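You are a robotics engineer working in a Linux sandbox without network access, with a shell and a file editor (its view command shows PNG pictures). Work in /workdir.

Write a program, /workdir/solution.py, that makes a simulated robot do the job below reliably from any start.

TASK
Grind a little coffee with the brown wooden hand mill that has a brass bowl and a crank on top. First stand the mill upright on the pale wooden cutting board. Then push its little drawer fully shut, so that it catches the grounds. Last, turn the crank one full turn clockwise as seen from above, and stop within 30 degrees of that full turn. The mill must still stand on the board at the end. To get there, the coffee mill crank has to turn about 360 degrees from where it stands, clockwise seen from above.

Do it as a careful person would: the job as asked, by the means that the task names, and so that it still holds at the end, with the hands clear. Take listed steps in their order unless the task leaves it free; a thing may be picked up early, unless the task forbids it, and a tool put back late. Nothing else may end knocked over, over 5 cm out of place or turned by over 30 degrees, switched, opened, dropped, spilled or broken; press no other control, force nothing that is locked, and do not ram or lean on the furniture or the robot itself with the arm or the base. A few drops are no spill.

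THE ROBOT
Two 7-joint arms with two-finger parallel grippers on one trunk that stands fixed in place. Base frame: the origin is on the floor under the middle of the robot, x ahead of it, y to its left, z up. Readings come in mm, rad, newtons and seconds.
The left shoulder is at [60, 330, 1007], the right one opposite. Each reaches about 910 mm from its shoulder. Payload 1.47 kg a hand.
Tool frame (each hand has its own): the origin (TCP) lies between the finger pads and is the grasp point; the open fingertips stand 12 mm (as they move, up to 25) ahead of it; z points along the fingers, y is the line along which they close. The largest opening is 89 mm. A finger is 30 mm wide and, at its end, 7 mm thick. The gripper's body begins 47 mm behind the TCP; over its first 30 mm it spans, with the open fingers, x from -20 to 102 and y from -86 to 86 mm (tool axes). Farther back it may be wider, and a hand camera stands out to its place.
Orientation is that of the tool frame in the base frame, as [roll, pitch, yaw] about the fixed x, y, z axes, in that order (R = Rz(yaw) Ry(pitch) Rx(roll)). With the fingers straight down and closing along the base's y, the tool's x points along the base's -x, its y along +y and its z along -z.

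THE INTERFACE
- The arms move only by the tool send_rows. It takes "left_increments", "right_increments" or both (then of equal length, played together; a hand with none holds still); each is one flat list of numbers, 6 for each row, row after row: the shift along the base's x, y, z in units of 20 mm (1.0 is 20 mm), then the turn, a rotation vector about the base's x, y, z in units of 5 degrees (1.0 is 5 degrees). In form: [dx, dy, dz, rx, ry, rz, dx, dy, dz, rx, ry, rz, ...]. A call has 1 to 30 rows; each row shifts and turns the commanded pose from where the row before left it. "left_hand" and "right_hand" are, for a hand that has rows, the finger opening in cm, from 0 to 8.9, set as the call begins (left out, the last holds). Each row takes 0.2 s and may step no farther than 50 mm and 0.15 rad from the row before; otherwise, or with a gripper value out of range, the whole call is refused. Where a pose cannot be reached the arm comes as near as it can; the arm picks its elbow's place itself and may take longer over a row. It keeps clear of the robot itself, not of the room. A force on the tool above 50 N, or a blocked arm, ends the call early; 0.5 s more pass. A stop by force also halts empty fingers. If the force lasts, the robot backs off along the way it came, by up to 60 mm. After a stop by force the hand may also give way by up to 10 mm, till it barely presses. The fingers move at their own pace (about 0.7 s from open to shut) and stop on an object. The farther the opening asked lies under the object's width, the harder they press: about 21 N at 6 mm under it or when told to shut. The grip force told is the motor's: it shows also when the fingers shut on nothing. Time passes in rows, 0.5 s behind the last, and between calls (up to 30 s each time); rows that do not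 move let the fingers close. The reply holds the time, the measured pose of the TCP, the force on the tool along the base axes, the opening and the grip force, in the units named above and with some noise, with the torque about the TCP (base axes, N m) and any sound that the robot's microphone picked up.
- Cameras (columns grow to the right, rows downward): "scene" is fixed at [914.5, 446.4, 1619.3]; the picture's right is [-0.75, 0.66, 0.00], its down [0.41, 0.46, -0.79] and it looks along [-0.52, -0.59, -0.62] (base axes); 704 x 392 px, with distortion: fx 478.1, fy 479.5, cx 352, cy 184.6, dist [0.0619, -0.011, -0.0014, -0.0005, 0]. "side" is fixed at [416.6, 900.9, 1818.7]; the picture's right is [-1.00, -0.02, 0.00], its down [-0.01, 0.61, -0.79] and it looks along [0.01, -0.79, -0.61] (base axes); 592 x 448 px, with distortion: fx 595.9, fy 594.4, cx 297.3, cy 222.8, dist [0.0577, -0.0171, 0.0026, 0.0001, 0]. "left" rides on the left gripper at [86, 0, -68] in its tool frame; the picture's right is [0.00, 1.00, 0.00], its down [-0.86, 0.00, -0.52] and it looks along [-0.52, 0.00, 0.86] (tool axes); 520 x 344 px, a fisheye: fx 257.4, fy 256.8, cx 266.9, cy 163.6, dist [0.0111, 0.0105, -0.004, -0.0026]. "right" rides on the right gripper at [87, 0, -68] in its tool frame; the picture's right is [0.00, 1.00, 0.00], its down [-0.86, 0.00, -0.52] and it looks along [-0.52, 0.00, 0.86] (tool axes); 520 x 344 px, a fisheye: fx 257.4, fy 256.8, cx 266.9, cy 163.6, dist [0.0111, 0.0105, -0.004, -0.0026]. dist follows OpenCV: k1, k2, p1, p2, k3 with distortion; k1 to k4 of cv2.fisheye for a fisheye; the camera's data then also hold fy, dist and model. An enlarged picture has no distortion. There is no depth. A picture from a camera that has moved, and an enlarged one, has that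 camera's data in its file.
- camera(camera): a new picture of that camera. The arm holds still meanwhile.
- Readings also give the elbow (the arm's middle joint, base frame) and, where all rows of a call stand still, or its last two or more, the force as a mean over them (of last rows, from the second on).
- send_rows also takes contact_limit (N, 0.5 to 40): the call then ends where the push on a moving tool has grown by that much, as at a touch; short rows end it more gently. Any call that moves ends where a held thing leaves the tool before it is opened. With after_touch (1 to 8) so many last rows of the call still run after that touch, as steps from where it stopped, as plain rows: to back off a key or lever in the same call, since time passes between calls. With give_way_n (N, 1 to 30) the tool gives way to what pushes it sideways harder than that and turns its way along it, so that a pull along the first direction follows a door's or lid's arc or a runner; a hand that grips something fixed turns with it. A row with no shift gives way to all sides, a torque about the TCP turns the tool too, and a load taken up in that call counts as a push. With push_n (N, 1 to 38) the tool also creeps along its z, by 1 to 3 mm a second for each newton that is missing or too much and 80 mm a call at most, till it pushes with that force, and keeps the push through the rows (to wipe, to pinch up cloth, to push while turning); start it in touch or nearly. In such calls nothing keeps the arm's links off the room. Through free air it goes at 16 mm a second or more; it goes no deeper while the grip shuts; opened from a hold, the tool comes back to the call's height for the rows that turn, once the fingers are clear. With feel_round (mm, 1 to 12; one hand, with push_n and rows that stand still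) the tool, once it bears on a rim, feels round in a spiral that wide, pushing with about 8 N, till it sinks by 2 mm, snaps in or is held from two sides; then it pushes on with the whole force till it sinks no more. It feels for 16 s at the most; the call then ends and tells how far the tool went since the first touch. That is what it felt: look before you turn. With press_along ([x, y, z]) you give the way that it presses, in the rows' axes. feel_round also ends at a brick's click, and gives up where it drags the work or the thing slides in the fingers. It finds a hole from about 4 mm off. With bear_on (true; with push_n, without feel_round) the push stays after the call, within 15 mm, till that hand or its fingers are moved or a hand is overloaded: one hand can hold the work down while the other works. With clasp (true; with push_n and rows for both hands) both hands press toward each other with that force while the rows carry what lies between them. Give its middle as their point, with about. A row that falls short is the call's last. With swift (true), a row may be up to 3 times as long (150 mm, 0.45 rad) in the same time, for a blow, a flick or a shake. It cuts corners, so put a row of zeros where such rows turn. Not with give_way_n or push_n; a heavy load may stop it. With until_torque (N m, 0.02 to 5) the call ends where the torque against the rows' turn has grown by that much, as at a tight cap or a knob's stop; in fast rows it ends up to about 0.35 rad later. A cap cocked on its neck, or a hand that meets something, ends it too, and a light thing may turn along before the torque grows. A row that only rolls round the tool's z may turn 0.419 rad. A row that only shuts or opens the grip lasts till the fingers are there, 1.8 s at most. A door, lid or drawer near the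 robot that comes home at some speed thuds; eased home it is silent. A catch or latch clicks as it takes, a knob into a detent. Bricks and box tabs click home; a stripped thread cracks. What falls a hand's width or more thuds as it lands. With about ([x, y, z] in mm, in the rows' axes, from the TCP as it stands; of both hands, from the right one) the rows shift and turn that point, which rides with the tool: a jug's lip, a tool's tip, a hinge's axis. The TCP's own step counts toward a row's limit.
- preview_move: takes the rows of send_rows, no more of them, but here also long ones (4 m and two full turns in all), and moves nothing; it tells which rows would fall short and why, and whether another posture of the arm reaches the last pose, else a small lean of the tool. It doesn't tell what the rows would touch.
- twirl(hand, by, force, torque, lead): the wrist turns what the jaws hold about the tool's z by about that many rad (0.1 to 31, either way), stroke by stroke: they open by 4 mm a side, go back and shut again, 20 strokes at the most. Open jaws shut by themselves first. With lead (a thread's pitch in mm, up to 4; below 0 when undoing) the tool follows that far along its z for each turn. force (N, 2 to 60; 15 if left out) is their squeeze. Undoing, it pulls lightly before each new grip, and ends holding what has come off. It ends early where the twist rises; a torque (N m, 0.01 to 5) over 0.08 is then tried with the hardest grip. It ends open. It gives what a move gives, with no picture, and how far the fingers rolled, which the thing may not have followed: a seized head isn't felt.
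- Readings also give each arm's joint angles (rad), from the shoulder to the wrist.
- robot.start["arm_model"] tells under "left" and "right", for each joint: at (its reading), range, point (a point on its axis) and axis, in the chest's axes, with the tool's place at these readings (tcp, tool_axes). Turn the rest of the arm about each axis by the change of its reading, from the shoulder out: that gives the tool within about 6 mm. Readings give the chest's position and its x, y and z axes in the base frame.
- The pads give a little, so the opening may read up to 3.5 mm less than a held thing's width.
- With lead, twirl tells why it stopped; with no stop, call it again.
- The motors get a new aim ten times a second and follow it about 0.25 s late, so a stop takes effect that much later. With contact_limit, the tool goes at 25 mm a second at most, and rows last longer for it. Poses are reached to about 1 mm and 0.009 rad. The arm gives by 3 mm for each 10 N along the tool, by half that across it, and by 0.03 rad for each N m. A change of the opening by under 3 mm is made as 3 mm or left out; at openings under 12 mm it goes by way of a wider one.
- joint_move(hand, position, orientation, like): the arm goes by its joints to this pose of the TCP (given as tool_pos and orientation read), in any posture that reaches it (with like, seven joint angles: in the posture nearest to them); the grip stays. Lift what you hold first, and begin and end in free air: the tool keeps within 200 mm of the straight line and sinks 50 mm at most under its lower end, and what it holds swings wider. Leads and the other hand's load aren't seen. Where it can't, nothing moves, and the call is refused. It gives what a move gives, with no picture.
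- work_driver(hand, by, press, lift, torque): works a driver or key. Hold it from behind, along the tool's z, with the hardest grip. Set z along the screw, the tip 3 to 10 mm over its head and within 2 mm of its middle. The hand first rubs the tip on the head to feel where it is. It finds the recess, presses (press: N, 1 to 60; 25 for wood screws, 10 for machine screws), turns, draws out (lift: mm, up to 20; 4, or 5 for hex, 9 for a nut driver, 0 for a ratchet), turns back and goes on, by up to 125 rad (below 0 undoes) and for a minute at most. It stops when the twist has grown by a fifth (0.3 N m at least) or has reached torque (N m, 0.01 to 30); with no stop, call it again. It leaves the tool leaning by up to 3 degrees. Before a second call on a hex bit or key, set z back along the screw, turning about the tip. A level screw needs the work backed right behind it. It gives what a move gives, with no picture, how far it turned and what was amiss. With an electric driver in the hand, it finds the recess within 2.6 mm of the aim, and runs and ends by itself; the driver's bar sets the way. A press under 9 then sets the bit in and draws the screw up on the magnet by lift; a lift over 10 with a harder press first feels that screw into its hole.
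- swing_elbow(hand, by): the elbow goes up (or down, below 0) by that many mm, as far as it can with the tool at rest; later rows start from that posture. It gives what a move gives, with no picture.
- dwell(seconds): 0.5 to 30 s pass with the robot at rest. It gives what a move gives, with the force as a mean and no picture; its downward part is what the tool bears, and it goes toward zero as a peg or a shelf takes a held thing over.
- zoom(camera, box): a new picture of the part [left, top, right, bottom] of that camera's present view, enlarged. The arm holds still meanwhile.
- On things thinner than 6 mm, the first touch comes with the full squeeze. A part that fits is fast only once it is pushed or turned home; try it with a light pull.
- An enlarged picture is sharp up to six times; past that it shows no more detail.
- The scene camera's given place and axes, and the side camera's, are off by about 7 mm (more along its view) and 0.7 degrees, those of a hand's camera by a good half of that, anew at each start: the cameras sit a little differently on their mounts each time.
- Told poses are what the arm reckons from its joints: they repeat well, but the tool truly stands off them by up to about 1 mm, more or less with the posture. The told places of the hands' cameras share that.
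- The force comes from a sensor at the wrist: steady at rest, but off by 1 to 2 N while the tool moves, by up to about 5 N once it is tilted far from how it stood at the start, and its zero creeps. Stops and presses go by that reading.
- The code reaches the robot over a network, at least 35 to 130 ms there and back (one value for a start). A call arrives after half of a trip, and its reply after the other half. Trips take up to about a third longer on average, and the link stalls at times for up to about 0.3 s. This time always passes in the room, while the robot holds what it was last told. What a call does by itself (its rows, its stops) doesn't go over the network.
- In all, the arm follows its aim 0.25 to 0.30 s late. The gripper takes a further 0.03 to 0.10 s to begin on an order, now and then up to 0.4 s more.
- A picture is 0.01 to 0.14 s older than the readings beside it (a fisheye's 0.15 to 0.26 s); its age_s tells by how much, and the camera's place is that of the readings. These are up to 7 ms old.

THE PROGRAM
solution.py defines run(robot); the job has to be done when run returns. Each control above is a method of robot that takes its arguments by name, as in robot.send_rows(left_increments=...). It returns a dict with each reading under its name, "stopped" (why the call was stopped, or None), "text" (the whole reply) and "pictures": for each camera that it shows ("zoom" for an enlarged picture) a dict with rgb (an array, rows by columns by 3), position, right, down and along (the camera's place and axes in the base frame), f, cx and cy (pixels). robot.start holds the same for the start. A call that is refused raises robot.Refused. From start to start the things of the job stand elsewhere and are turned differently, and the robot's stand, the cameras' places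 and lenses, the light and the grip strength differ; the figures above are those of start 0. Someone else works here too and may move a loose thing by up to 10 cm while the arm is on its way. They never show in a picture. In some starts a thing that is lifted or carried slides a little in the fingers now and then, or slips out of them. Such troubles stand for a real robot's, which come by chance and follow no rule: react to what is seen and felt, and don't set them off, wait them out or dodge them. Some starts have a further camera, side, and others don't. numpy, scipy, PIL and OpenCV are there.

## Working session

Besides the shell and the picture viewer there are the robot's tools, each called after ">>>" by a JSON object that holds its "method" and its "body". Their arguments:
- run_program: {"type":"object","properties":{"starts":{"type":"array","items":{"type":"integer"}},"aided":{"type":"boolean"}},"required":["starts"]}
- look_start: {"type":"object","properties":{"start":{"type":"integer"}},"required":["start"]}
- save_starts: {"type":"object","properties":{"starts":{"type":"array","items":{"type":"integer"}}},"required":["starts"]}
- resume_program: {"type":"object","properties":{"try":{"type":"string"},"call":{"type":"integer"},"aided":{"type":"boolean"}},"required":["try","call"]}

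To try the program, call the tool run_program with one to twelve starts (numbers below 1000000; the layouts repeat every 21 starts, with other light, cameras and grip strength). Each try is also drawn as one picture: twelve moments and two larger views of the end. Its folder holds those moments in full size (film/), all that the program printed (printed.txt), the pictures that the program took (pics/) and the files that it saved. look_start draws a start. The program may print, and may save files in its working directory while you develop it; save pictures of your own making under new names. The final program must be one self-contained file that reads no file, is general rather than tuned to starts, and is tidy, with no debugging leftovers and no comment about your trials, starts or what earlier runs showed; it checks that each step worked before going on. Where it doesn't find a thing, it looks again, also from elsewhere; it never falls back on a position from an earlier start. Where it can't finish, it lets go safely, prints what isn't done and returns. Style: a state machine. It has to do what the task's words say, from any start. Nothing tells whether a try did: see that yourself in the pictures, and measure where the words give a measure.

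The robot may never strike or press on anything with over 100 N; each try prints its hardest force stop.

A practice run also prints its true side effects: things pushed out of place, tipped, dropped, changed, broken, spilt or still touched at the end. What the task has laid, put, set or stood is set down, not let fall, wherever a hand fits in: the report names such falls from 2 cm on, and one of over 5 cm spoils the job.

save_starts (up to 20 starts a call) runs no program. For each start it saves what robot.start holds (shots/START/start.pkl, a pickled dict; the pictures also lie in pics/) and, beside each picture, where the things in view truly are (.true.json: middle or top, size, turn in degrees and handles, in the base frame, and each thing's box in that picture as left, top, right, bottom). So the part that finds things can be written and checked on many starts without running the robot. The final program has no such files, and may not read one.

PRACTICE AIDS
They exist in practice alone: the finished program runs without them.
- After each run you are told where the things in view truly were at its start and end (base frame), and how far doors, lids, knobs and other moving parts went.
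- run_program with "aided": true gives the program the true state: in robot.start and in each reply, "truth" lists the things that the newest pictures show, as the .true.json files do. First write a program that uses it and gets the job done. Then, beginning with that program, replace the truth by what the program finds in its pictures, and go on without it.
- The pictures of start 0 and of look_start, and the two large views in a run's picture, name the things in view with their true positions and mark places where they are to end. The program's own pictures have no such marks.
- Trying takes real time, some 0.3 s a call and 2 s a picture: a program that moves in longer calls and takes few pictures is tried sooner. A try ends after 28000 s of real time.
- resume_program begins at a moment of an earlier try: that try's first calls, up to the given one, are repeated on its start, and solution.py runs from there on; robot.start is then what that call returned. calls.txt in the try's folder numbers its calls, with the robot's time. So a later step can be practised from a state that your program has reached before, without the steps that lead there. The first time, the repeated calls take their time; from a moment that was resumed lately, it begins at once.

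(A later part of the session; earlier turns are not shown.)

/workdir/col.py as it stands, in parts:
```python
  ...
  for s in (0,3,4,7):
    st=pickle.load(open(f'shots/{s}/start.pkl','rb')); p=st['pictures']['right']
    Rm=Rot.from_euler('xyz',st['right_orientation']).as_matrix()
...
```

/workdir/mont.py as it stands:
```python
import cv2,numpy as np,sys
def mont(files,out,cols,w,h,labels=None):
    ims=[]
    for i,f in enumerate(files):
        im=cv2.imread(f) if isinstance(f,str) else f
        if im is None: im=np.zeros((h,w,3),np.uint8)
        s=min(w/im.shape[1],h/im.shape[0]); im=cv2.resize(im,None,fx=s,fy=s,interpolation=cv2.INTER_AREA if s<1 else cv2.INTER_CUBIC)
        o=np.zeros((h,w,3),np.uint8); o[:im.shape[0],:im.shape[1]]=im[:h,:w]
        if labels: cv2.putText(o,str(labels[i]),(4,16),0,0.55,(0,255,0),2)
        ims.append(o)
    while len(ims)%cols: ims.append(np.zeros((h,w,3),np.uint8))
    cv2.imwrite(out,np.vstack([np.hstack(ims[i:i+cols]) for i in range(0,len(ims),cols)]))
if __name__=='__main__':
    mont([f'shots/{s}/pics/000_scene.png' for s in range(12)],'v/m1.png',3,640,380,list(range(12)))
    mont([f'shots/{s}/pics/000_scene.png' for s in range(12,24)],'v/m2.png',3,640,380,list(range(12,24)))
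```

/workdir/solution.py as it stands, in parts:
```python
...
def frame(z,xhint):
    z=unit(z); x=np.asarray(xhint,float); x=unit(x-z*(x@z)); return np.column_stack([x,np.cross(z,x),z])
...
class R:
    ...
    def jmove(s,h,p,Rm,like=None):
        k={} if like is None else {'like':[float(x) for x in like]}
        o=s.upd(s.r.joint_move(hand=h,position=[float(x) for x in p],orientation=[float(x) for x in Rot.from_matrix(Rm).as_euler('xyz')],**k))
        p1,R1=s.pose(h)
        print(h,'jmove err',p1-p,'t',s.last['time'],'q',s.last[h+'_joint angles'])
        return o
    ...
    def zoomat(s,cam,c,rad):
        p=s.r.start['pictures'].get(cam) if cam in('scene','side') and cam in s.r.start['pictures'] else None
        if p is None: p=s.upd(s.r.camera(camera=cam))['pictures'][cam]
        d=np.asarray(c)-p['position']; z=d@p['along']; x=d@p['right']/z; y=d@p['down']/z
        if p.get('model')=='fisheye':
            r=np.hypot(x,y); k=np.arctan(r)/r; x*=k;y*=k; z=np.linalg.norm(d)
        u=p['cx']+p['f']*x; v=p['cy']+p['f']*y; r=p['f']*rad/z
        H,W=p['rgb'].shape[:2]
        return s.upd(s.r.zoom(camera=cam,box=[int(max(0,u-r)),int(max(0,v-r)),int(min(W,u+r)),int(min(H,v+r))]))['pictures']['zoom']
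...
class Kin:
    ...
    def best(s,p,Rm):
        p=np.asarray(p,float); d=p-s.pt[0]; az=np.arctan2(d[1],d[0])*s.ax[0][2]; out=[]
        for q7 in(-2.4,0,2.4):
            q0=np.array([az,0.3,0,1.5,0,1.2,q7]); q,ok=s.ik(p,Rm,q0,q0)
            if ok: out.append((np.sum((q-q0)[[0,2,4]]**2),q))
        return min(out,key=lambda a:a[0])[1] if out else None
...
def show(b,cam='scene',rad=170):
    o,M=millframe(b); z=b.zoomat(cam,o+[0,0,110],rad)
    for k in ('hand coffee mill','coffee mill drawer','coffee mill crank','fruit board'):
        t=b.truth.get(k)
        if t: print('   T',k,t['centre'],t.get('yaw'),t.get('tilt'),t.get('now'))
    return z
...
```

View /workdir/v/a.png

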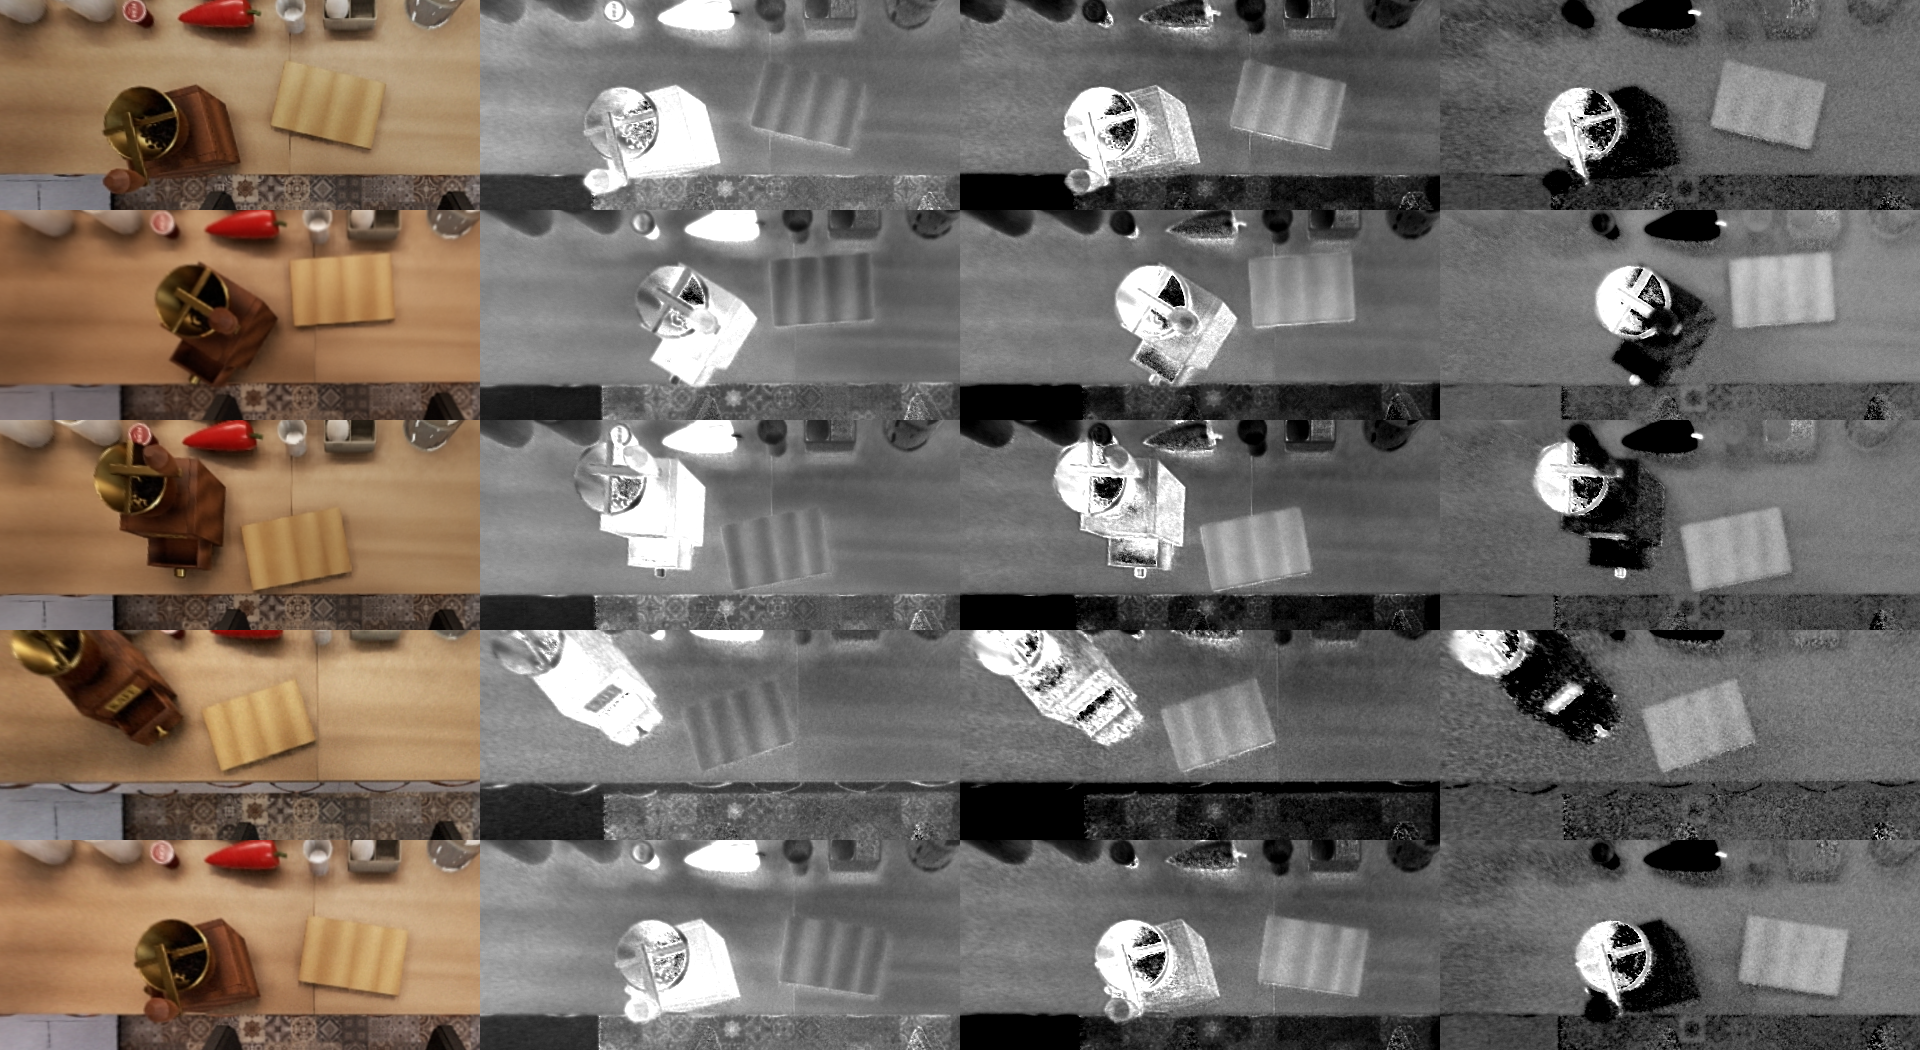

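View /workdir/v/b.png

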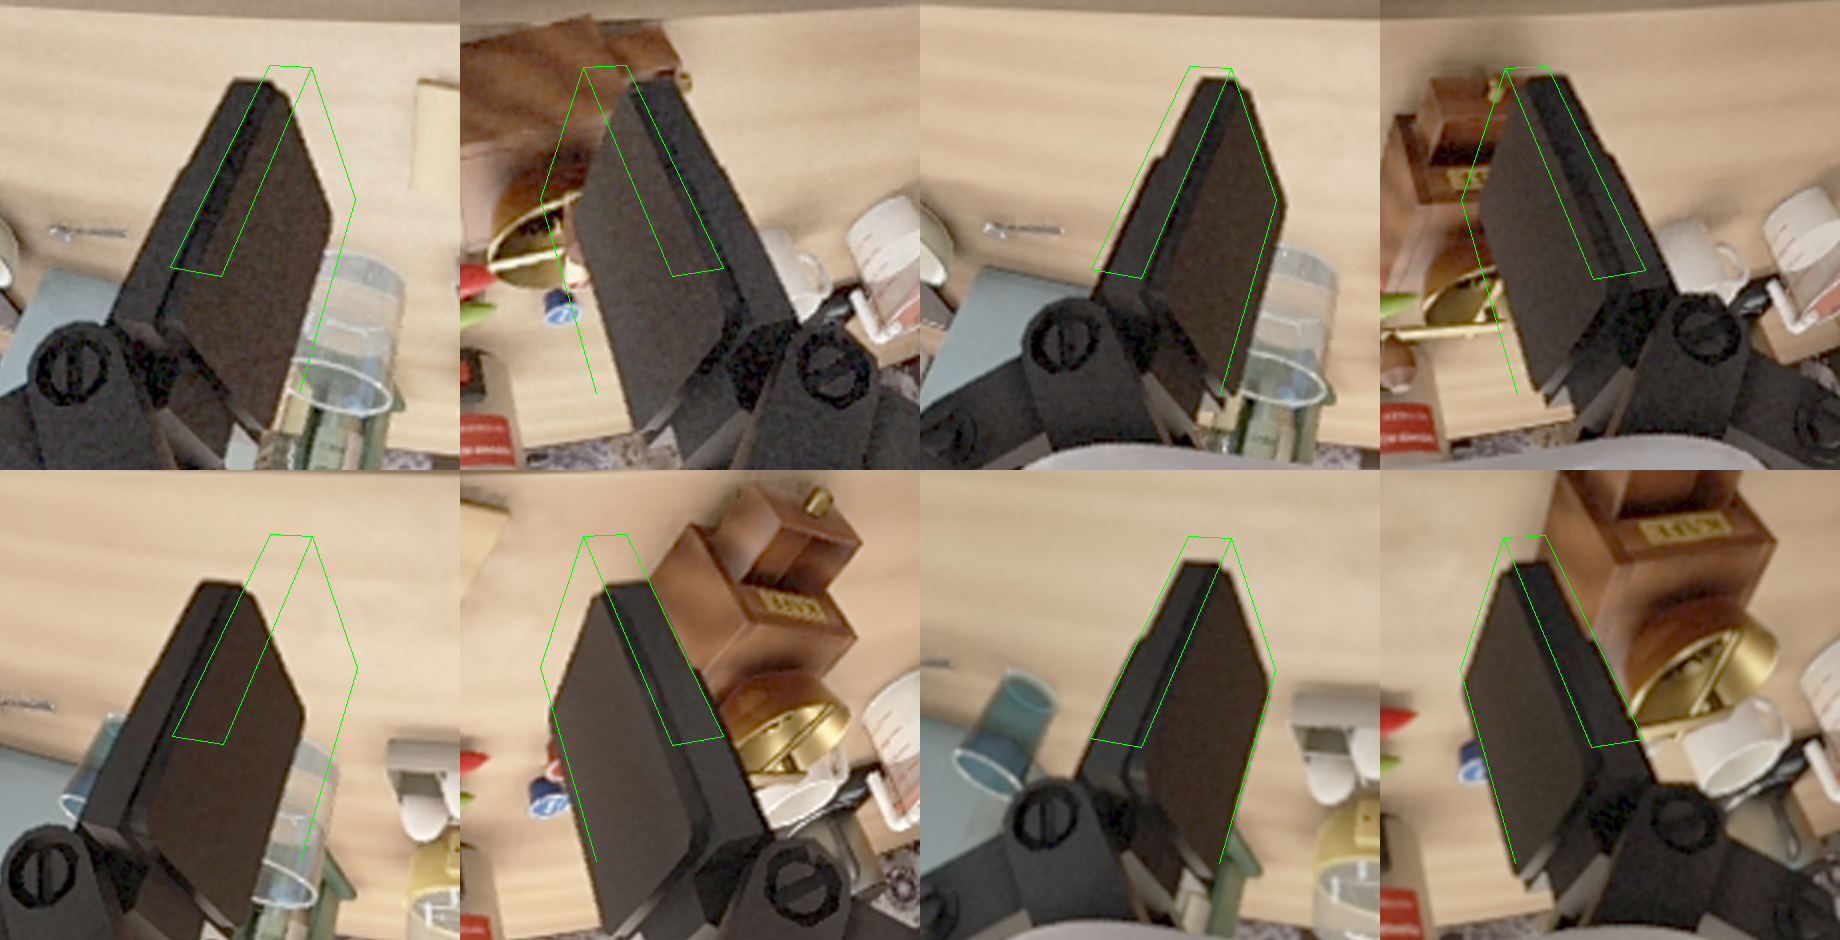

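```bash
mkdir -p /workdir/src; cd /workdir
cat > src/a_base.py <<'E'
"""Stand the hand mill on the cutting board, shut its drawer and turn its crank once, clockwise.

Lengths are in mm, angles in rad, forces in N. The mill's own frame has its origin in the middle
of its foot, z up, and the drawer opening along -y.
"""
from dataclasses import dataclass, replace
from enum import Enum, auto
from itertools import product

import cv2
import numpy as np
from scipy import ndimage
from scipy.spatial.transform import Rotation

UP = np.array([0.0, 0.0, 1.0])
DEG = np.pi / 180
HANDS = ("left", "right")

WORKTOP_Z = 935.0
BOARD_HALF = np.array([65.0, 100.0])
BOARD_THICKNESS = 9.0

BOX_HALF, BOX_TOP = 60.0, 95.0
DRAWER_HALF, DRAWER_BOTTOM, DRAWER_TOP, DRAWER_TRAVEL = 46.5, 13.0, 55.0, 70.0
PULL_RADIUS, PULL_LENGTH, PULL_Z = 8.0, 15.0, 34.5
RIM_RADIUS, RIM_Z, BOWL_SLOPE = 50.0, 145.0, 15.5 * DEG
BOWL_PROFILE = ((95.0, 18.0), (104.0, 30.0), (113.0, 41.0), (129.0, 45.5), (145.0, 50.0))
BAR_HALF, BAR_TOP = 4.0, 149.0
CRANK_RADIUS, CRANK_HALF, CRANK_TOP = 78.0, 6.0, 165.0
KNOB_PROFILE = ((165.0, 5.0), (184.0, 12.5), (197.0, 14.0), (210.0, 5.0))

FULL_OPENING = 89.0


# ---------------------------------------------------------------- geometry

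def unit(v):
    v = np.asarray(v, float)
    return v / np.linalg.norm(v, axis=-1, keepdims=True)


def wrap(angle):
    return (angle + np.pi) % (2 * np.pi) - np.pi


def heading(angle):
    """Level unit vector(s) at this angle from the x axis."""
    return np.stack([np.cos(angle), np.sin(angle), np.zeros_like(angle)], -1)


def ramp(value, low, high):
    return np.clip((value - low) / (high - low), 0.0, 1.0)


def make_pose(position=(0, 0, 0), axes=np.eye(3)):
    pose = np.eye(4)
    pose[:3, :3], pose[:3, 3] = axes, position
    return pose


def turn(rotation_vector):
    return Rotation.from_rotvec(rotation_vector).as_matrix()


def level_pose(position, yaw):
    return make_pose(position, turn(UP * yaw))


def shifted(pose, offset):
    return make_pose(pose[:3, 3] + offset, pose[:3, :3])


def apply(pose, points):
    return points @ pose[:3, :3].T + pose[:3, 3]


def unapply(pose, points):
    return (points - pose[:3, 3]) @ pose[:3, :3]


def difference(start, end):
    """Shift and rotation vector, in base axes, that lead from one pose to the other."""
    return end[:3, 3] - start[:3, 3], Rotation.from_matrix(end[:3, :3] @ start[:3, :3].T).as_rotvec()


def subdivide(poses, step, turn_step):
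    """The poses after the first, with more in between so that no step is longer than given."""
    result = []
    for start, end in zip(poses, poses[1:]):
        shift, twist = difference(start, end)
        count = int(np.ceil(max(np.linalg.norm(shift) / step, np.linalg.norm(twist) / turn_step, 1e-6)))
        result += [make_pose(start[:3, 3] + shift * s, turn(twist * s) @ start[:3, :3])
                   for s in np.arange(1, count + 1) / count]
    return result


def tool_axes(azimuth, tilt, roll=0.0):
    """Fingers tilted from straight down toward the azimuth; at roll 0 the camera is on top."""
    ahead = heading(azimuth)
    z = ahead * np.sin(tilt) - UP * np.cos(tilt)
    x = ahead * np.cos(tilt) + UP * np.sin(tilt)
    return np.column_stack([x, np.cross(z, x), z]) @ turn(UP * roll)


@dataclass
class Block:
    """A cuboid between two corners, given in the frame of a pose."""
    pose: np.ndarray
    low: tuple
    high: tuple

    def distance(self, points):
        local = unapply(self.pose, points)
        gap = np.maximum(self.low - local, local - self.high)
        return np.linalg.norm(np.maximum(gap, 0), axis=-1) + np.minimum(gap.max(-1), 0)

    def hides(self, points, eye):
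        local = unapply(self.pose, points)
        ray = unapply(self.pose, eye) - local + 1e-9
        a, b = (np.add(self.low, 0.6) - local) / ray, (np.add(self.high, -0.6) - local) / ray
        return np.maximum(np.minimum(a, b).max(-1), 0) < np.minimum(np.maximum(a, b).min(-1), 1)

    def surface(self, spacing):
        ticks = [np.linspace(a, b, int(np.ceil((b - a) / spacing)) + 1) for a, b in zip(self.low, self.high)]
        grid = np.array(list(product(*ticks)))
        return apply(self.pose, grid[((grid == self.low) | (grid == self.high)).any(1)])


@dataclass
class Round:
    """A body of revolution about the z axis of a pose, given as (height, radius) pairs."""
    pose: np.ndarray
    profile: tuple

    def distance(self, points):
        local = unapply(self.pose, points)
        heights, radii = np.transpose(self.profile)
        across = np.hypot(local[..., 0], local[..., 1]) - np.interp(local[..., 2], heights, radii)
        along = np.maximum(heights[0] - local[..., 2], local[..., 2] - heights[-1])
        return np.hypot(np.maximum(across, 0), np.maximum(along, 0)) + np.minimum(np.maximum(across, along), 0)

    def hides(self, points, eye):
        local = unapply(self.pose, points)
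        ray = unapply(self.pose, eye) - local + 1e-9
        hidden = np.zeros(points.shape[:-1], bool)
        for height, radius in self.profile:
            share = (height - 0.5 - local[..., 2]) / ray[..., 2]
            crossing = local[..., :2] + ray[..., :2] * share[..., None]
            hidden |= (share > 0) & (np.linalg.norm(crossing, axis=-1) < radius)
        return hidden


def finger_blocks(pose, opening):
    """The two fingers; they move forward as they close."""
    tip = np.interp(opening, (0, 30, 60, FULL_OPENING), (24.5, 23.0, 19.0, 11.5))
    near = opening / 2
    return [Block(pose, (-15, near, tip - 42), (15, near + 7.5, tip)),
            Block(pose, (-15, -near - 7.5, tip - 42), (15, -near, tip))]


def palm_blocks(pose, opening):
    """Finger links, gripper body, the box on its back, camera bracket and camera."""
    near = opening / 2
    return [Block(pose, (-16, near, -40), (16, near + 26, -16)),
            Block(pose, (-16, -near - 26, -40), (16, -near, -16)),
            Block(pose, (-16, -near - 44, -75), (16, near + 44, -40)),
            Block(pose, (-30, -52, -140), (30, 52, -50)),
            Block(pose, (-58, -20, -135), (-30, 20, -80)),
            Block(pose, (30, -8, -125), (80, 8, -80)),
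            Block(pose, (72, -18, -100), (112, 18, -58)),
            Block(pose, (-45, -45, -260), (45, 45, -140))]


def hidden_by(solids, points, eye):
    hidden = np.zeros(points.shape[:-1], bool)
    for solid in solids:
        hidden |= solid.hides(points, eye)
    return hidden


def distance_to(solids, points):
    return np.min([solid.distance(points) for solid in solids], axis=0)


def outline(*corners, closed=False, spacing=5.0):
    """Samples along a polyline: for each, a point and a second one a millimetre farther on."""
    corners = np.array(corners + corners[:1] if closed else corners, float)
    samples = []
    for a, b in zip(corners, corners[1:]):
        count = max(1, round(np.linalg.norm(b - a) / spacing))
        points = a + np.outer((np.arange(count) + 0.5) / count, b - a)
        samples.append(np.stack([points, points + unit(b - a)], 1))
    return np.concatenate(samples)


def circle(centre, radius, count, u=(1, 0, 0), v=(0, 1, 0)):
    angles = np.arange(count)[:, None] * 2 * np.pi / count + [0, 1 / radius]
    return centre + radius * (np.cos(angles)[..., None] * u + np.sin(angles)[..., None] * v)


def rectangle(x0, x1, y0, y1, z, spacing=5.0):
    return outline((x0, y0, z), (x1, y0, z), (x1, y1, z), (x0, y1, z), closed=True, spacing=spacing)


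def body_edges():
    h = BOX_HALF
    uprights = [outline((x, y, 4), (x, y, BOX_TOP), spacing=7) for x in (-h, h) for y in (-h, h)]
    bars = [outline((x, -48, BAR_TOP), (x, 48, BAR_TOP), spacing=7) for x in (-BAR_HALF, BAR_HALF)]
    return np.concatenate([rectangle(-h, h, -h, h, BOX_TOP), rectangle(-h, h, -h, h, 0, 8),
                           circle((0, 0, RIM_Z), RIM_RADIUS, 64), *uprights, *bars])


def drawer_edges():
    w, y = DRAWER_HALF, -BOX_HALF
    front = outline((-w, y, DRAWER_BOTTOM), (w, y, DRAWER_BOTTOM), (w, y, DRAWER_TOP), (-w, y, DRAWER_TOP),
                    closed=True)
    sides = [outline((x, y, z), (x, y + DRAWER_TRAVEL, z)) for x in (-w, w) for z in (DRAWER_BOTTOM, DRAWER_TOP)]
    pull = circle((0, y - PULL_LENGTH + 1, PULL_Z), PULL_RADIUS, 20, v=(0, 0, 1))
    return np.concatenate([front, pull, *sides])


def crank_edges():
    height, radius = KNOB_PROFILE[2]
    return np.concatenate([rectangle(-7, CRANK_RADIUS + 7, -CRANK_HALF, CRANK_HALF, CRANK_TOP - 1),
                           circle((CRANK_RADIUS, 0, height), radius, 24)])


BODY_EDGES, DRAWER_EDGES, CRANK_EDGES = body_edges(), drawer_edges(), crank_edges()


@dataclass
class Mill:
    pose: np.ndarray
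    drawer: float   # how far it stands out
    crank: float    # its angle in the mill's frame, anticlockwise from x

    @property
    def foot(self):
        return self.pose[:3, 3]

    @property
    def yaw(self):
        return np.arctan2(self.pose[1, 0], self.pose[0, 0])

    @property
    def tilt(self):
        return np.arccos(min(1.0, self.pose[2, 2]))

    @property
    def drawer_pose(self):
        return self.pose @ make_pose((0, -self.drawer, 0))

    @property
    def crank_pose(self):
        return self.pose @ level_pose((0, 0, 0), self.crank)

    def changed(self, by):
        """The mill after a shift (3), a rotation about its foot (3), a drawer slide and a crank turn."""
        return Mill(make_pose(self.foot + by[:3], turn(by[3:6]) @ self.pose[:3, :3]),
                    self.drawer + by[6], self.crank + by[7])

    def edges(self):
        return np.concatenate([apply(self.pose, BODY_EDGES), apply(self.drawer_pose, DRAWER_EDGES),
                               apply(self.crank_pose, CRANK_EDGES)])

    def parts(self):
        h = BOX_HALF
        return {
            "box": Block(self.pose, (-h, -h, 0), (h, h, BOX_TOP)),
            "drawer": Block(self.drawer_pose, (-DRAWER_HALF, -h, DRAWER_BOTTOM), (DRAWER_HALF, 20, DRAWER_TOP)),
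            "pull": Block(self.drawer_pose, (-6, -h - PULL_LENGTH + 2, PULL_Z - 6), (6, -h, PULL_Z + 6)),
            "bowl": Round(self.pose, BOWL_PROFILE),
            "bar": Block(self.pose, (-BAR_HALF, -RIM_RADIUS, RIM_Z), (BAR_HALF, RIM_RADIUS, BAR_TOP)),
            "arm": Block(self.crank_pose, (-7, -CRANK_HALF, CRANK_TOP - 5), (CRANK_RADIUS + 7, CRANK_HALF, CRANK_TOP - 1)),
            "knob": Round(self.crank_pose @ make_pose((CRANK_RADIUS, 0, 0)), KNOB_PROFILE),
        }

    def solids(self, but=()):
        return [solid for name, solid in self.parts().items() if name not in but]

    def footprint(self):
        """Points round the box and the open drawer, in the mill's frame."""
        h = BOX_HALF
        return np.concatenate([rectangle(-h, h, -h, h, 0, 12)[:, 0],
                               rectangle(-DRAWER_HALF, DRAWER_HALF, -h - self.drawer - 8, -h, 0, 12)[:, 0]])


@dataclass
class Board:
    pose: np.ndarray    # the middle of its top

    @property
    def middle(self):
        return self.pose[:3, 3]

    @property
    def yaw(self):
        return np.arctan2(self.pose[1, 0], self.pose[0, 0])

    def changed(self, by):
        return Board(level_pose(self.middle + [by[0], by[1], 0], self.yaw + by[2]))

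    def edges(self, eye):
        """Its outline as seen from the eye, anticlockwise: lower edges on the sides that show."""
        x, y = BOARD_HALF
        samples = rectangle(-x, x, -y, y, 0)
        outward = np.cross(samples[:, 1] - samples[:, 0], UP)
        shows = np.sum((unapply(self.pose, eye) - samples[:, 0]) * outward, axis=1) > 0
        samples[shows, :, 2] -= BOARD_THICKNESS
        return apply(self.pose, samples)

    def solid(self):
        return Block(self.pose, (*-BOARD_HALF, -BOARD_THICKNESS), (*BOARD_HALF, 0))

    def overhang(self, mill):
        """How far the corners of the mill's foot stand out over the board's edge (below 0: inside)."""
        corners = apply(mill.pose, BOX_HALF * np.array([[1, 1, 0], [1, -1, 0], [-1, 1, 0], [-1, -1, 0]]))
        return float((np.abs(unapply(self.pose, corners)[:, :2]) - BOARD_HALF).max())

E
cat > src/b_vision.py <<'E'

# ---------------------------------------------------------------- vision

MAP_STEP = 3.0
MAP_X = np.arange(440.0, 960.0, MAP_STEP)
MAP_Y = np.arange(-560.0, 560.0, MAP_STEP)
MAP_POINTS = np.stack([*np.meshgrid(MAP_X, MAP_Y, indexing="ij"), np.zeros((len(MAP_X), len(MAP_Y)))], -1)

# The silhouette of the open finger on the tool's +y side, as its own camera sees it.
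FINGER_EDGES = np.concatenate([
    outline((-15.0, 44.5, -24), (-15.0, 44.5, 8), spacing=2),
    outline((-12, 44.5, 10.5), (12, 44.5, 10.5), spacing=2),
    outline((15, 46.5, 11.0), (15, 50.5, 11.0), spacing=0.7),
    outline((15, 51.5, 9), (15, 51.5, -2), spacing=2),
    outline((15, 52.5, -9), (15, 52.5, -26), spacing=2)])
FINGER_EDGES = np.concatenate([FINGER_EDGES, FINGER_EDGES[:, ::-1] * [1, -1, 1]])


class View:
    """A picture, as log brightness, redness and yellowness, with its camera."""

    def __init__(self, picture, mount=np.zeros(6), tool=None, opening=FULL_OPENING):
        self.picture, self.tool = picture, tool
        self.given = make_pose(picture["position"], np.column_stack([picture[k] for k in ("right", "down", "along")]))
        self.pose = self.camera(mount)
        self.eye = self.pose[:3, 3]
        self.own_hand = [] if tool is None else finger_blocks(tool, opening) + palm_blocks(tool, opening)[:4]
        log = np.log(cv2.GaussianBlur(picture["rgb"].astype(np.float32), (0, 0), 0.7) + 8)
        red = log[..., 0] - log[..., 1]
        self.colour = np.dstack([log[..., 1], red, log[..., 1] - log[..., 2] - 1.3 * red]).astype(np.float32)

    def camera(self, mount):
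        """The camera's pose, if it sits off its given place by this shift and rotation."""
        return self.given @ make_pose(mount[:3], turn(mount[3:]))

    def project(self, points, pose=None):
        p = self.picture
        x, y, z = np.moveaxis(unapply(self.pose if pose is None else pose, points), -1, 0)
        k = p.get("dist")
        if p.get("model") == "fisheye":
            radius = np.hypot(x, y) + 1e-9
            angle = np.minimum(np.arctan2(radius, z), 1.5)
            scale = angle * np.polyval([k[3], k[2], k[1], k[0], 1], angle ** 2) / radius
            x, y = x * scale, y * scale
        else:
            x, y = x / np.maximum(z, 1), y / np.maximum(z, 1)
            if k is not None:
                r2 = np.minimum(x * x + y * y, 2.0)
                scale = np.polyval([k[4], k[1], k[0], 1], r2)
                x, y = (x * scale + 2 * k[2] * x * y + k[3] * (r2 + 2 * x * x),
                        y * scale + 2 * k[3] * x * y + k[2] * (r2 + 2 * y * y))
        return np.stack([p["cx"] + p["f"] * x, p["cy"] + p.get("fy", p["f"]) * y], -1)

    def sample(self, pixels):
        flat = pixels.reshape(len(pixels), -1, 2).astype(np.float32)
        values = cv2.remap(self.colour, flat, None, cv2.INTER_LINEAR, borderMode=cv2.BORDER_REPLICATE)
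        return values.reshape(*pixels.shape[:-1], 3)

    def in_frame(self, pixels):
        height, width = self.colour.shape[:2]
        inside = ((pixels > 2) & (pixels < [width - 3, height - 3])).all(-1)
        if self.picture.get("model") == "fisheye":
            inside &= np.linalg.norm(pixels - [width / 2, height / 2], axis=-1) < 0.52 * width
        return inside

    def shows(self, points, solids=()):
        return self.in_frame(self.project(points)) & ~hidden_by([*self.own_hand, *solids], points, self.eye)

    def level(self, z, solids=()):
        """The picture laid on the map's grid at this height, and where on it the camera sees."""
        points = MAP_POINTS + UP * z
        return self.sample(self.project(points)), self.shows(points, solids)

    def worktop_colour(self):
        """The commonest colour among the bright and warm things at the worktop's height."""
        colour, seen = self.level(WORKTOP_Z)
        colour = colour[seen & (MAP_POINTS[..., 0] > 600) & (MAP_POINTS[..., 0] < 820)]
        if len(colour) < 200:
            return None
        colour = colour[colour[:, 0] > np.percentile(colour[:, 0], 85) - 0.5]
        warmth = colour[:, 2] + 2.3 * colour[:, 1]
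        colour = colour[warmth > np.percentile(warmth, 85) - 0.3]
        middle = np.median(colour, axis=0)
        return np.median(colour[colour[:, 2] < middle[2] + 0.04], axis=0)


def any_edge(gradient):
    return np.linalg.norm(gradient * [1.0, 1.5, 1.0], axis=-1)


def dark_inside(gradient):
    return np.maximum(gradient[..., 0], 0)


def yellow_inside(gradient):
    return np.maximum(-6 * gradient[..., 2], 0)


def edge_profiles(view, pixels, reach, measure):
    """Edge strength across each outline sample, up to reach pixels to either side."""
    along = unit(pixels[:, 1] - pixels[:, 0] + 1e-9)
    normal = np.column_stack([-along[:, 1], along[:, 0]])
    offsets = np.arange(-reach - 1, reach + 1.1, 0.5)
    across = pixels[:, None, 0] + offsets[:, None] * normal[:, None]
    colour = np.mean([view.sample(across + side * along[:, None]) for side in (-1.5, 0, 1.5)], axis=0)
    return normal, offsets[2:-2], measure(colour[:, 4:] - colour[:, :-4])


def fit_outlines(views, project, visible, spread, measure, reaches):
    """Move a model until its outline lies on the edges in the pictures.

    project(view, change) gives the outline samples in pixels, visible(view, change) tells which of
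    them count, and spread is how far each parameter may be expected to change. The search across
    the outline narrows by reaches (mm). Returns the change, and the share of samples on an edge.
    """
    spread = np.asarray(spread, float)
    change = np.zeros(len(spread))
    support = 0.0
    for reach in reaches:
        slopes, misses, weights = [], [], []
        for view in views:
            chosen = visible(view, change)
            if chosen.sum() < 5:
                continue
            pixels = project(view, change)[chosen]
            zoom = np.percentile(np.linalg.norm(pixels[:, 1] - pixels[:, 0], axis=1), 80)
            width = max(reach * zoom, 1.5)
            normal, offsets, strength = edge_profiles(view, pixels, np.ceil(2 * width), measure)
            before, middle, after = strength[:, :-2], strength[:, 1:-1], strength[:, 2:]
            merit = np.where((middle >= before) & (middle > after), np.sqrt(np.minimum(middle, 0.6)), 0)
            merit *= (middle > 0.06) * np.exp(-0.5 * (offsets[1:-1] / width) ** 2)
            pick = (np.arange(len(pixels)), merit.argmax(1))
            bend = np.minimum(before[pick] - 2 * middle[pick] + after[pick], -1e-6)
            miss = offsets[1:-1][pick[1]] + 0.25 * np.clip((before[pick] - after[pick]) / bend, -1, 1)
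            noise = max(0.7, 0.6 * zoom)
            slope = [np.sum((project(view, change + step)[chosen, 0] - pixels[:, 0]) * normal, axis=1) * 1e3
                     for step in np.diag(spread) * 1e-3]
            slopes.append(np.transpose(slope) / noise)
            misses.append(miss / noise)
            weights.append(np.minimum(middle[pick] / 0.3, 1) * (merit[pick] > 0))
        if not slopes:
            return change, 0.0
        slope, miss, weight = np.concatenate(slopes), np.concatenate(misses), np.concatenate(weights)
        step = np.zeros(len(spread))
        for tolerance in np.linspace(max(reach, 1.0), 1.0, 5):
            trust = 0.15 * weight / (1 + ((miss - slope @ step) / tolerance) ** 2)
            step = np.linalg.solve(slope.T @ (slope * trust[:, None]) + np.eye(len(spread)),
                                   slope.T @ (trust * miss) - change / spread)
        change = change + step * spread
        support = float(np.mean((weight > 0.4) & (np.abs(miss - slope @ step) < 1.5)))
    return change, support


def calibrate_mount(views):
    """How a hand's camera sits off its given place, from where it sees the open fingers."""
    def fingers(view, mount):
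        return view.project(apply(view.tool, FINGER_EDGES), view.camera(mount))

    def contrast(shift):
        strengths = [edge_profiles(view, fingers(view, np.r_[shift, 0, 0, 0]), 2, dark_inside)[2] for view in views]
        return sum(np.minimum(strength.max(1), 0.5).mean() for strength in strengths)

    start = np.r_[max(product(np.arange(-9, 9.1, 1.5), np.arange(-9, 9.1, 1.5), np.arange(-12, 12.1, 3)),
                      key=contrast), 0, 0, 0]
    change, support = fit_outlines(views, lambda view, by: fingers(view, start + by),
                                   lambda view, by: np.ones(len(FINGER_EDGES), bool),
                                   [3, 3, 4, 0.003, 0.003, 0.005], dark_inside, (2, 1.5, 1, 1))
    return start + change, support


def fit_mill(views, mill, spread, reaches=(7, 5, 3.5, 2.5, 1.5, 1.5), hands=()):
    def visible(view, by):
        moved = mill.changed(by)
        return view.shows(moved.edges()[:, 0], [*moved.solids(), *(b for b in hands if b.pose is not view.tool)])

    change, support = fit_outlines(views, lambda view, by: view.project(mill.changed(by).edges()),
                                   visible, spread, any_edge, reaches)
    return mill.changed(change), support


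def fit_board(views, board, solids):
    def visible(view, by):
        points = board.changed(by).edges(view.eye)[:, 0]
        clear = view.shows(points, solids)
        for aside in heading(np.arange(4) * np.pi / 2) * 5:
            clear &= view.shows(points + aside, solids)
        return clear

    change, support = fit_outlines(views, lambda view, by: view.project(board.changed(by).edges(view.eye)),
                                   visible, [15, 15, 0.2], yellow_inside, (6, 4, 2.5, 2))
    return board.changed(change), support


def stencil(yaw, x_half, y_low, y_high, size=135):
    """A turned rectangle on a patch of the map's grid."""
    ticks = np.arange(-size, size + 1, MAP_STEP)
    x, y = np.meshgrid(ticks, ticks, indexing="ij")
    u, v = x * np.cos(yaw) + y * np.sin(yaw), y * np.cos(yaw) - x * np.sin(yaw)
    return ((np.abs(u) <= x_half) & (v >= y_low) & (v <= y_high)).astype(np.float32)


def mean_under(grid, patch):
    return cv2.filter2D(grid.astype(np.float32), -1, patch / patch.sum(), borderType=cv2.BORDER_CONSTANT)


def peak(score):
    i, j = np.unravel_index(score.argmax(), score.shape)
    return float(score[i, j]), MAP_X[i], MAP_Y[j]


def wood_likeness(colour):
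    return ramp(colour[..., 1], 0.07, 0.18) * ramp(colour[..., 1], 1.1, 0.8) * ramp(colour[..., 0], -0.2, -0.5)


def mill_likeness(colour):
    brass = ramp(colour[..., 2], 0.2, 0.35) * ramp(colour[..., 1], -0.25, -0.1)
    return np.maximum.reduce([wood_likeness(colour), brass, ramp(colour[..., 0], -1.2, -1.7)])


def filled_with_mill(views, heights):
    """On the map: +1 where the mill may fill all these heights, -1 where a camera sees it doesn't."""
    total, count = 0.0, 1e-6
    for view in views:
        levels = [view.level(z) for z in heights]
        likeness = np.min([np.where(seen, mill_likeness(colour - view.worktop), 1) for colour, seen in levels], axis=0)
        weight = np.mean([seen for _, seen in levels], axis=0) * (2 - likeness)
        total, count = total + weight * (2 * likeness - 1), count + weight
    return total / np.maximum(count, 1)


def outline_strength(views, samples, solids, reach=2):
    """Mean edge strength along these samples, where the pictures show them."""
    strengths = [np.zeros(3)]
    for view in views:
        shown = view.shows(samples[:, 0], solids)
        if shown.any():
            strengths.append(edge_profiles(view, view.project(samples[shown]), reach, any_edge)[2].max(1))
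    return float(np.minimum(np.concatenate(strengths), 0.5).mean())


def find_crank(views, mill):
    """The crank's angle at which a brass arm and a wooden knob show best."""
    def merit(angle):
        pose = replace(mill, crank=angle).crank_pose
        arm = apply(pose, np.array([[x, 0, CRANK_TOP] for x in range(15, 70, 5)]))
        knob = apply(pose, circle((CRANK_RADIUS, 0, 197), 8, 12)[:, 0])
        brass, wood = [0.0], [0.0]
        for view in views:
            brass += list(ramp((view.sample(view.project(arm)) - view.worktop)[view.shows(arm), 2], 0.0, 0.2))
            wood += list(wood_likeness(view.sample(view.project(knob)) - view.worktop)[view.shows(knob)])
        return 4 * outline_strength(views, apply(pose, CRANK_EDGES), (), 1) + np.mean(brass) + np.mean(wood)

    return max(np.arange(-180, 180, 2) * DEG, key=merit)


def find_drawer(views, mill):
    """How far out the drawer's front and its brass pull show best."""
    def merit(travel):
        moved = replace(mill, drawer=travel)
        pull = apply(moved.drawer_pose, np.array([[x, -BOX_HALF - y, PULL_Z + 3] for x in (-4, 0, 4) for y in (4, 8, 12)]))
        brass = [0.0]
        for view in views:
            shown = view.shows(pull, moved.solids(but=("pull",)))
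            brass += list(ramp((view.sample(view.project(pull)) - view.worktop)[shown, 2], 0.0, 0.25))
        return 4 * outline_strength(views, apply(moved.drawer_pose, DRAWER_EDGES), moved.solids(), 1) + np.mean(brass)

    return max(np.arange(0, DRAWER_TRAVEL + 1, 2.0), key=merit)


def mill_guesses(views, foot_z):
    """The four ways in which the mill may stand at the likeliest place, the likeliest first."""
    box = filled_with_mill(views, foot_z + np.array([12, 50, 88]))
    drawer = filled_with_mill(views, foot_z + np.array([20, 50]))
    places = []
    for yaw in np.arange(0, 90, 5) * DEG:
        inside = stencil(yaw, 57, -57, 57)
        around = stencil(yaw, 78, -78, 78) - stencil(yaw, 64, -64, 64)
        places.append((*peak(mean_under(box, inside) - 0.7 * mean_under(box, around)), yaw))
    _, x, y, yaw = max(places)
    i, j = np.searchsorted(MAP_X, x), np.searchsorted(MAP_Y, y)
    yaws = sorted(yaw + np.arange(4) * np.pi / 2, key=lambda a: -mean_under(drawer, stencil(a, 42, -100, -66))[i, j])
    return [level_pose((x, y, foot_z), wrap(a)) for a in yaws]


def find_board(views, solids):
    """Search the worktop for a rectangle of the board's size that is yellower than its surroundings."""
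    total, count = 0.0, 0.0
    for view in views:
        colour, seen = view.level(WORKTOP_Z + BOARD_THICKNESS, solids)
        colour -= view.worktop
        pale_wood = (colour[..., 0] > -0.9) & (np.abs(colour[..., 1]) < 0.2) & (colour[..., 2] < 0.35)
        total, count = total + seen * pale_wood * (2 * ramp(colour[..., 2], 0.02, 0.11) - 1), count + seen
    yellow = total / np.maximum(count, 1)
    x, y = BOARD_HALF
    places = []
    for yaw in np.arange(0, 180, 4) * DEG:
        inside = stencil(yaw, x - 2, 2 - y, y - 2, 150)
        around = stencil(yaw, x + 22, -y - 22, y + 22, 150) - stencil(yaw, x + 3, -y - 3, y + 3, 150)
        places.append((*peak(mean_under(yellow, inside) - 0.6 * mean_under(yellow, around)), yaw))
    _, x, y, yaw = max(places)
    return fit_board(views, Board(level_pose((x, y, WORKTOP_Z + BOARD_THICKNESS), yaw)), solids)


class Worktop:
    """Where the worktop's front edge runs, and how far each spot is from other things on it."""

    def __init__(self, views, mill, board):
        bare, known = False, False
        for view in views:
            colour, seen = view.level(WORKTOP_Z, [*mill.solids(), board.solid()])
            colour = cv2.medianBlur(colour - view.worktop.astype(np.float32), 3)
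            like = (colour[..., 0] > -0.85) & (np.abs(colour[..., 1] - 0.02) < 0.12) & (np.abs(colour[..., 2]) < 0.13)
            bare, known = bare | (seen & like), known | seen
        share = bare.sum(1) / np.maximum(known.sum(1), 1)
        self.edge = min(MAP_X[np.argmax(ndimage.minimum_filter1d(share, 15, origin=-7) > 0.75)],
                        mill.foot[0], board.middle[0])
        points = MAP_POINTS + UP * (WORKTOP_Z + 30)
        near_own = np.minimum(distance_to(mill.solids(), points), board.solid().distance(points - UP * 25)) < 14
        taken = ndimage.binary_opening(~bare & ~near_own & (MAP_POINTS[..., 0] > self.edge + 20), iterations=2)
        self.room = ndimage.distance_transform_edt(~taken) * MAP_STEP

    def clearance(self, points):
        cells = (points[..., :2] - [MAP_X[0], MAP_Y[0]]) / MAP_STEP
        return ndimage.map_coordinates(self.room, np.moveaxis(cells, -1, 0), order=1, mode="nearest")

E
cat > tv.py <<'E'
import pickle,sys,time,glob
exec(open('src/a_base.py').read()+open('src/b_vision.py').read())
np.set_printoptions(precision=2,suppress=True,linewidth=200)
from mont import mont
def tool(st,h): return make_pose(st[h+'_tool_pos'],Rotation.from_euler('xyz',st[h+'_orientation']).as_matrix())
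def draw(view,sets,sc=2,crop=None):
    im=cv2.resize((255*(view.picture['rgb'][...,::-1]/255.)**.7).astype(np.uint8),None,fx=sc,fy=sc,interpolation=cv2.INTER_CUBIC)
    for pts,col in sets:
        for u in (view.project(pts)+.5)*sc-.5: cv2.circle(im,(int(u[0]*16),int(u[1]*16)),20,col,-1,cv2.LINE_AA,4)
    if crop is not None:
        c=(view.project(crop[0])*sc).astype(int); r=crop[1]; im=im[max(0,c[1]-r):c[1]+r,max(0,c[0]-r):c[0]+r]
    return im
def truemill(T):
    m=T['hand coffee mill']; return Mill(level_pose((*m['centre'][:2],m['foot_top_z'][0]),m['yaw']*DEG),T['coffee mill drawer']['now'],-T['coffee mill crank']['now']*DEG)
def merr(m,t): return np.r_[m.foot-t.foot,wrap(m.yaw-t.yaw)/DEG,m.tilt/DEG,m.drawer-t.drawer,wrap(m.crank-t.crank)/DEG]
E
cat > t1.py <<'E'
from tv import *
M=[];R=[]
for s in range(40):
    st=pickle.load(open(f'shots/{s}/start.pkl','rb'))
    for h in HANDS:
        v=View(st['pictures'][h],tool=tool(st,h)); t=time.time(); m,sup=calibrate_mount([v]); M.append(np.r_[m[:3],m[3:]/DEG,sup])
        px=v.project(apply(v.tool,FINGER_EDGES),v.camera(m)); n,o,g=edge_profiles(v,px,4,dark_inside); w=np.maximum(g-0.7*g.max(1,keepdims=True),0)+1e-9; R.append((w*o).sum(1)/w.sum(1))
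M=np.array(M); print(time.time()-t,M.mean(0),M.std(0),M.min(0),M.max(0)); R=np.median(R,0); n=len(R)//2; print(R[:n]);print(R[n:])
E
python3 t1.py
```

```text
0.3350839614868164 [ 3.04 -0.22 -2.17 -0.   -0.   -0.01  0.3 ] [6.6  6.31 8.84 0.   0.01 0.03 0.06] [-10.93 -10.46 -14.11  -0.02  -0.02  -0.09   0.14] [11.17 10.39 13.63  0.01  0.02  0.1   0.41]
[-0.42  0.   -0.29  0.    0.    0.   -0.17  0.    0.    0.    0.    0.    0.    0.    0.    0.    0.    0.    0.    0.    0.    0.   -0.2   0.    0.    0.    0.    0.    0.    0.    0.    0.    0.
 -0.05 -0.93 -0.72 -0.71 -0.94 -0.84 -0.98  0.52  0.47  0.59  0.38  0.26  0.31  0.27  0.48]
[-0.13  0.    0.    0.   -0.29  0.    0.18  0.15  0.01  0.    0.19  0.15  0.11  0.02  0.    0.    0.   -0.51 -0.08 -0.08  0.   -0.43 -0.13 -0.19 -0.22 -0.09  0.    0.    0.    0.    0.   -0.02  0.
  0.02  0.35  0.18  0.81  0.73  0.21  0.03  0.12 -0.1  -0.11 -0.29 -0.    0.    0.    0.06]
```

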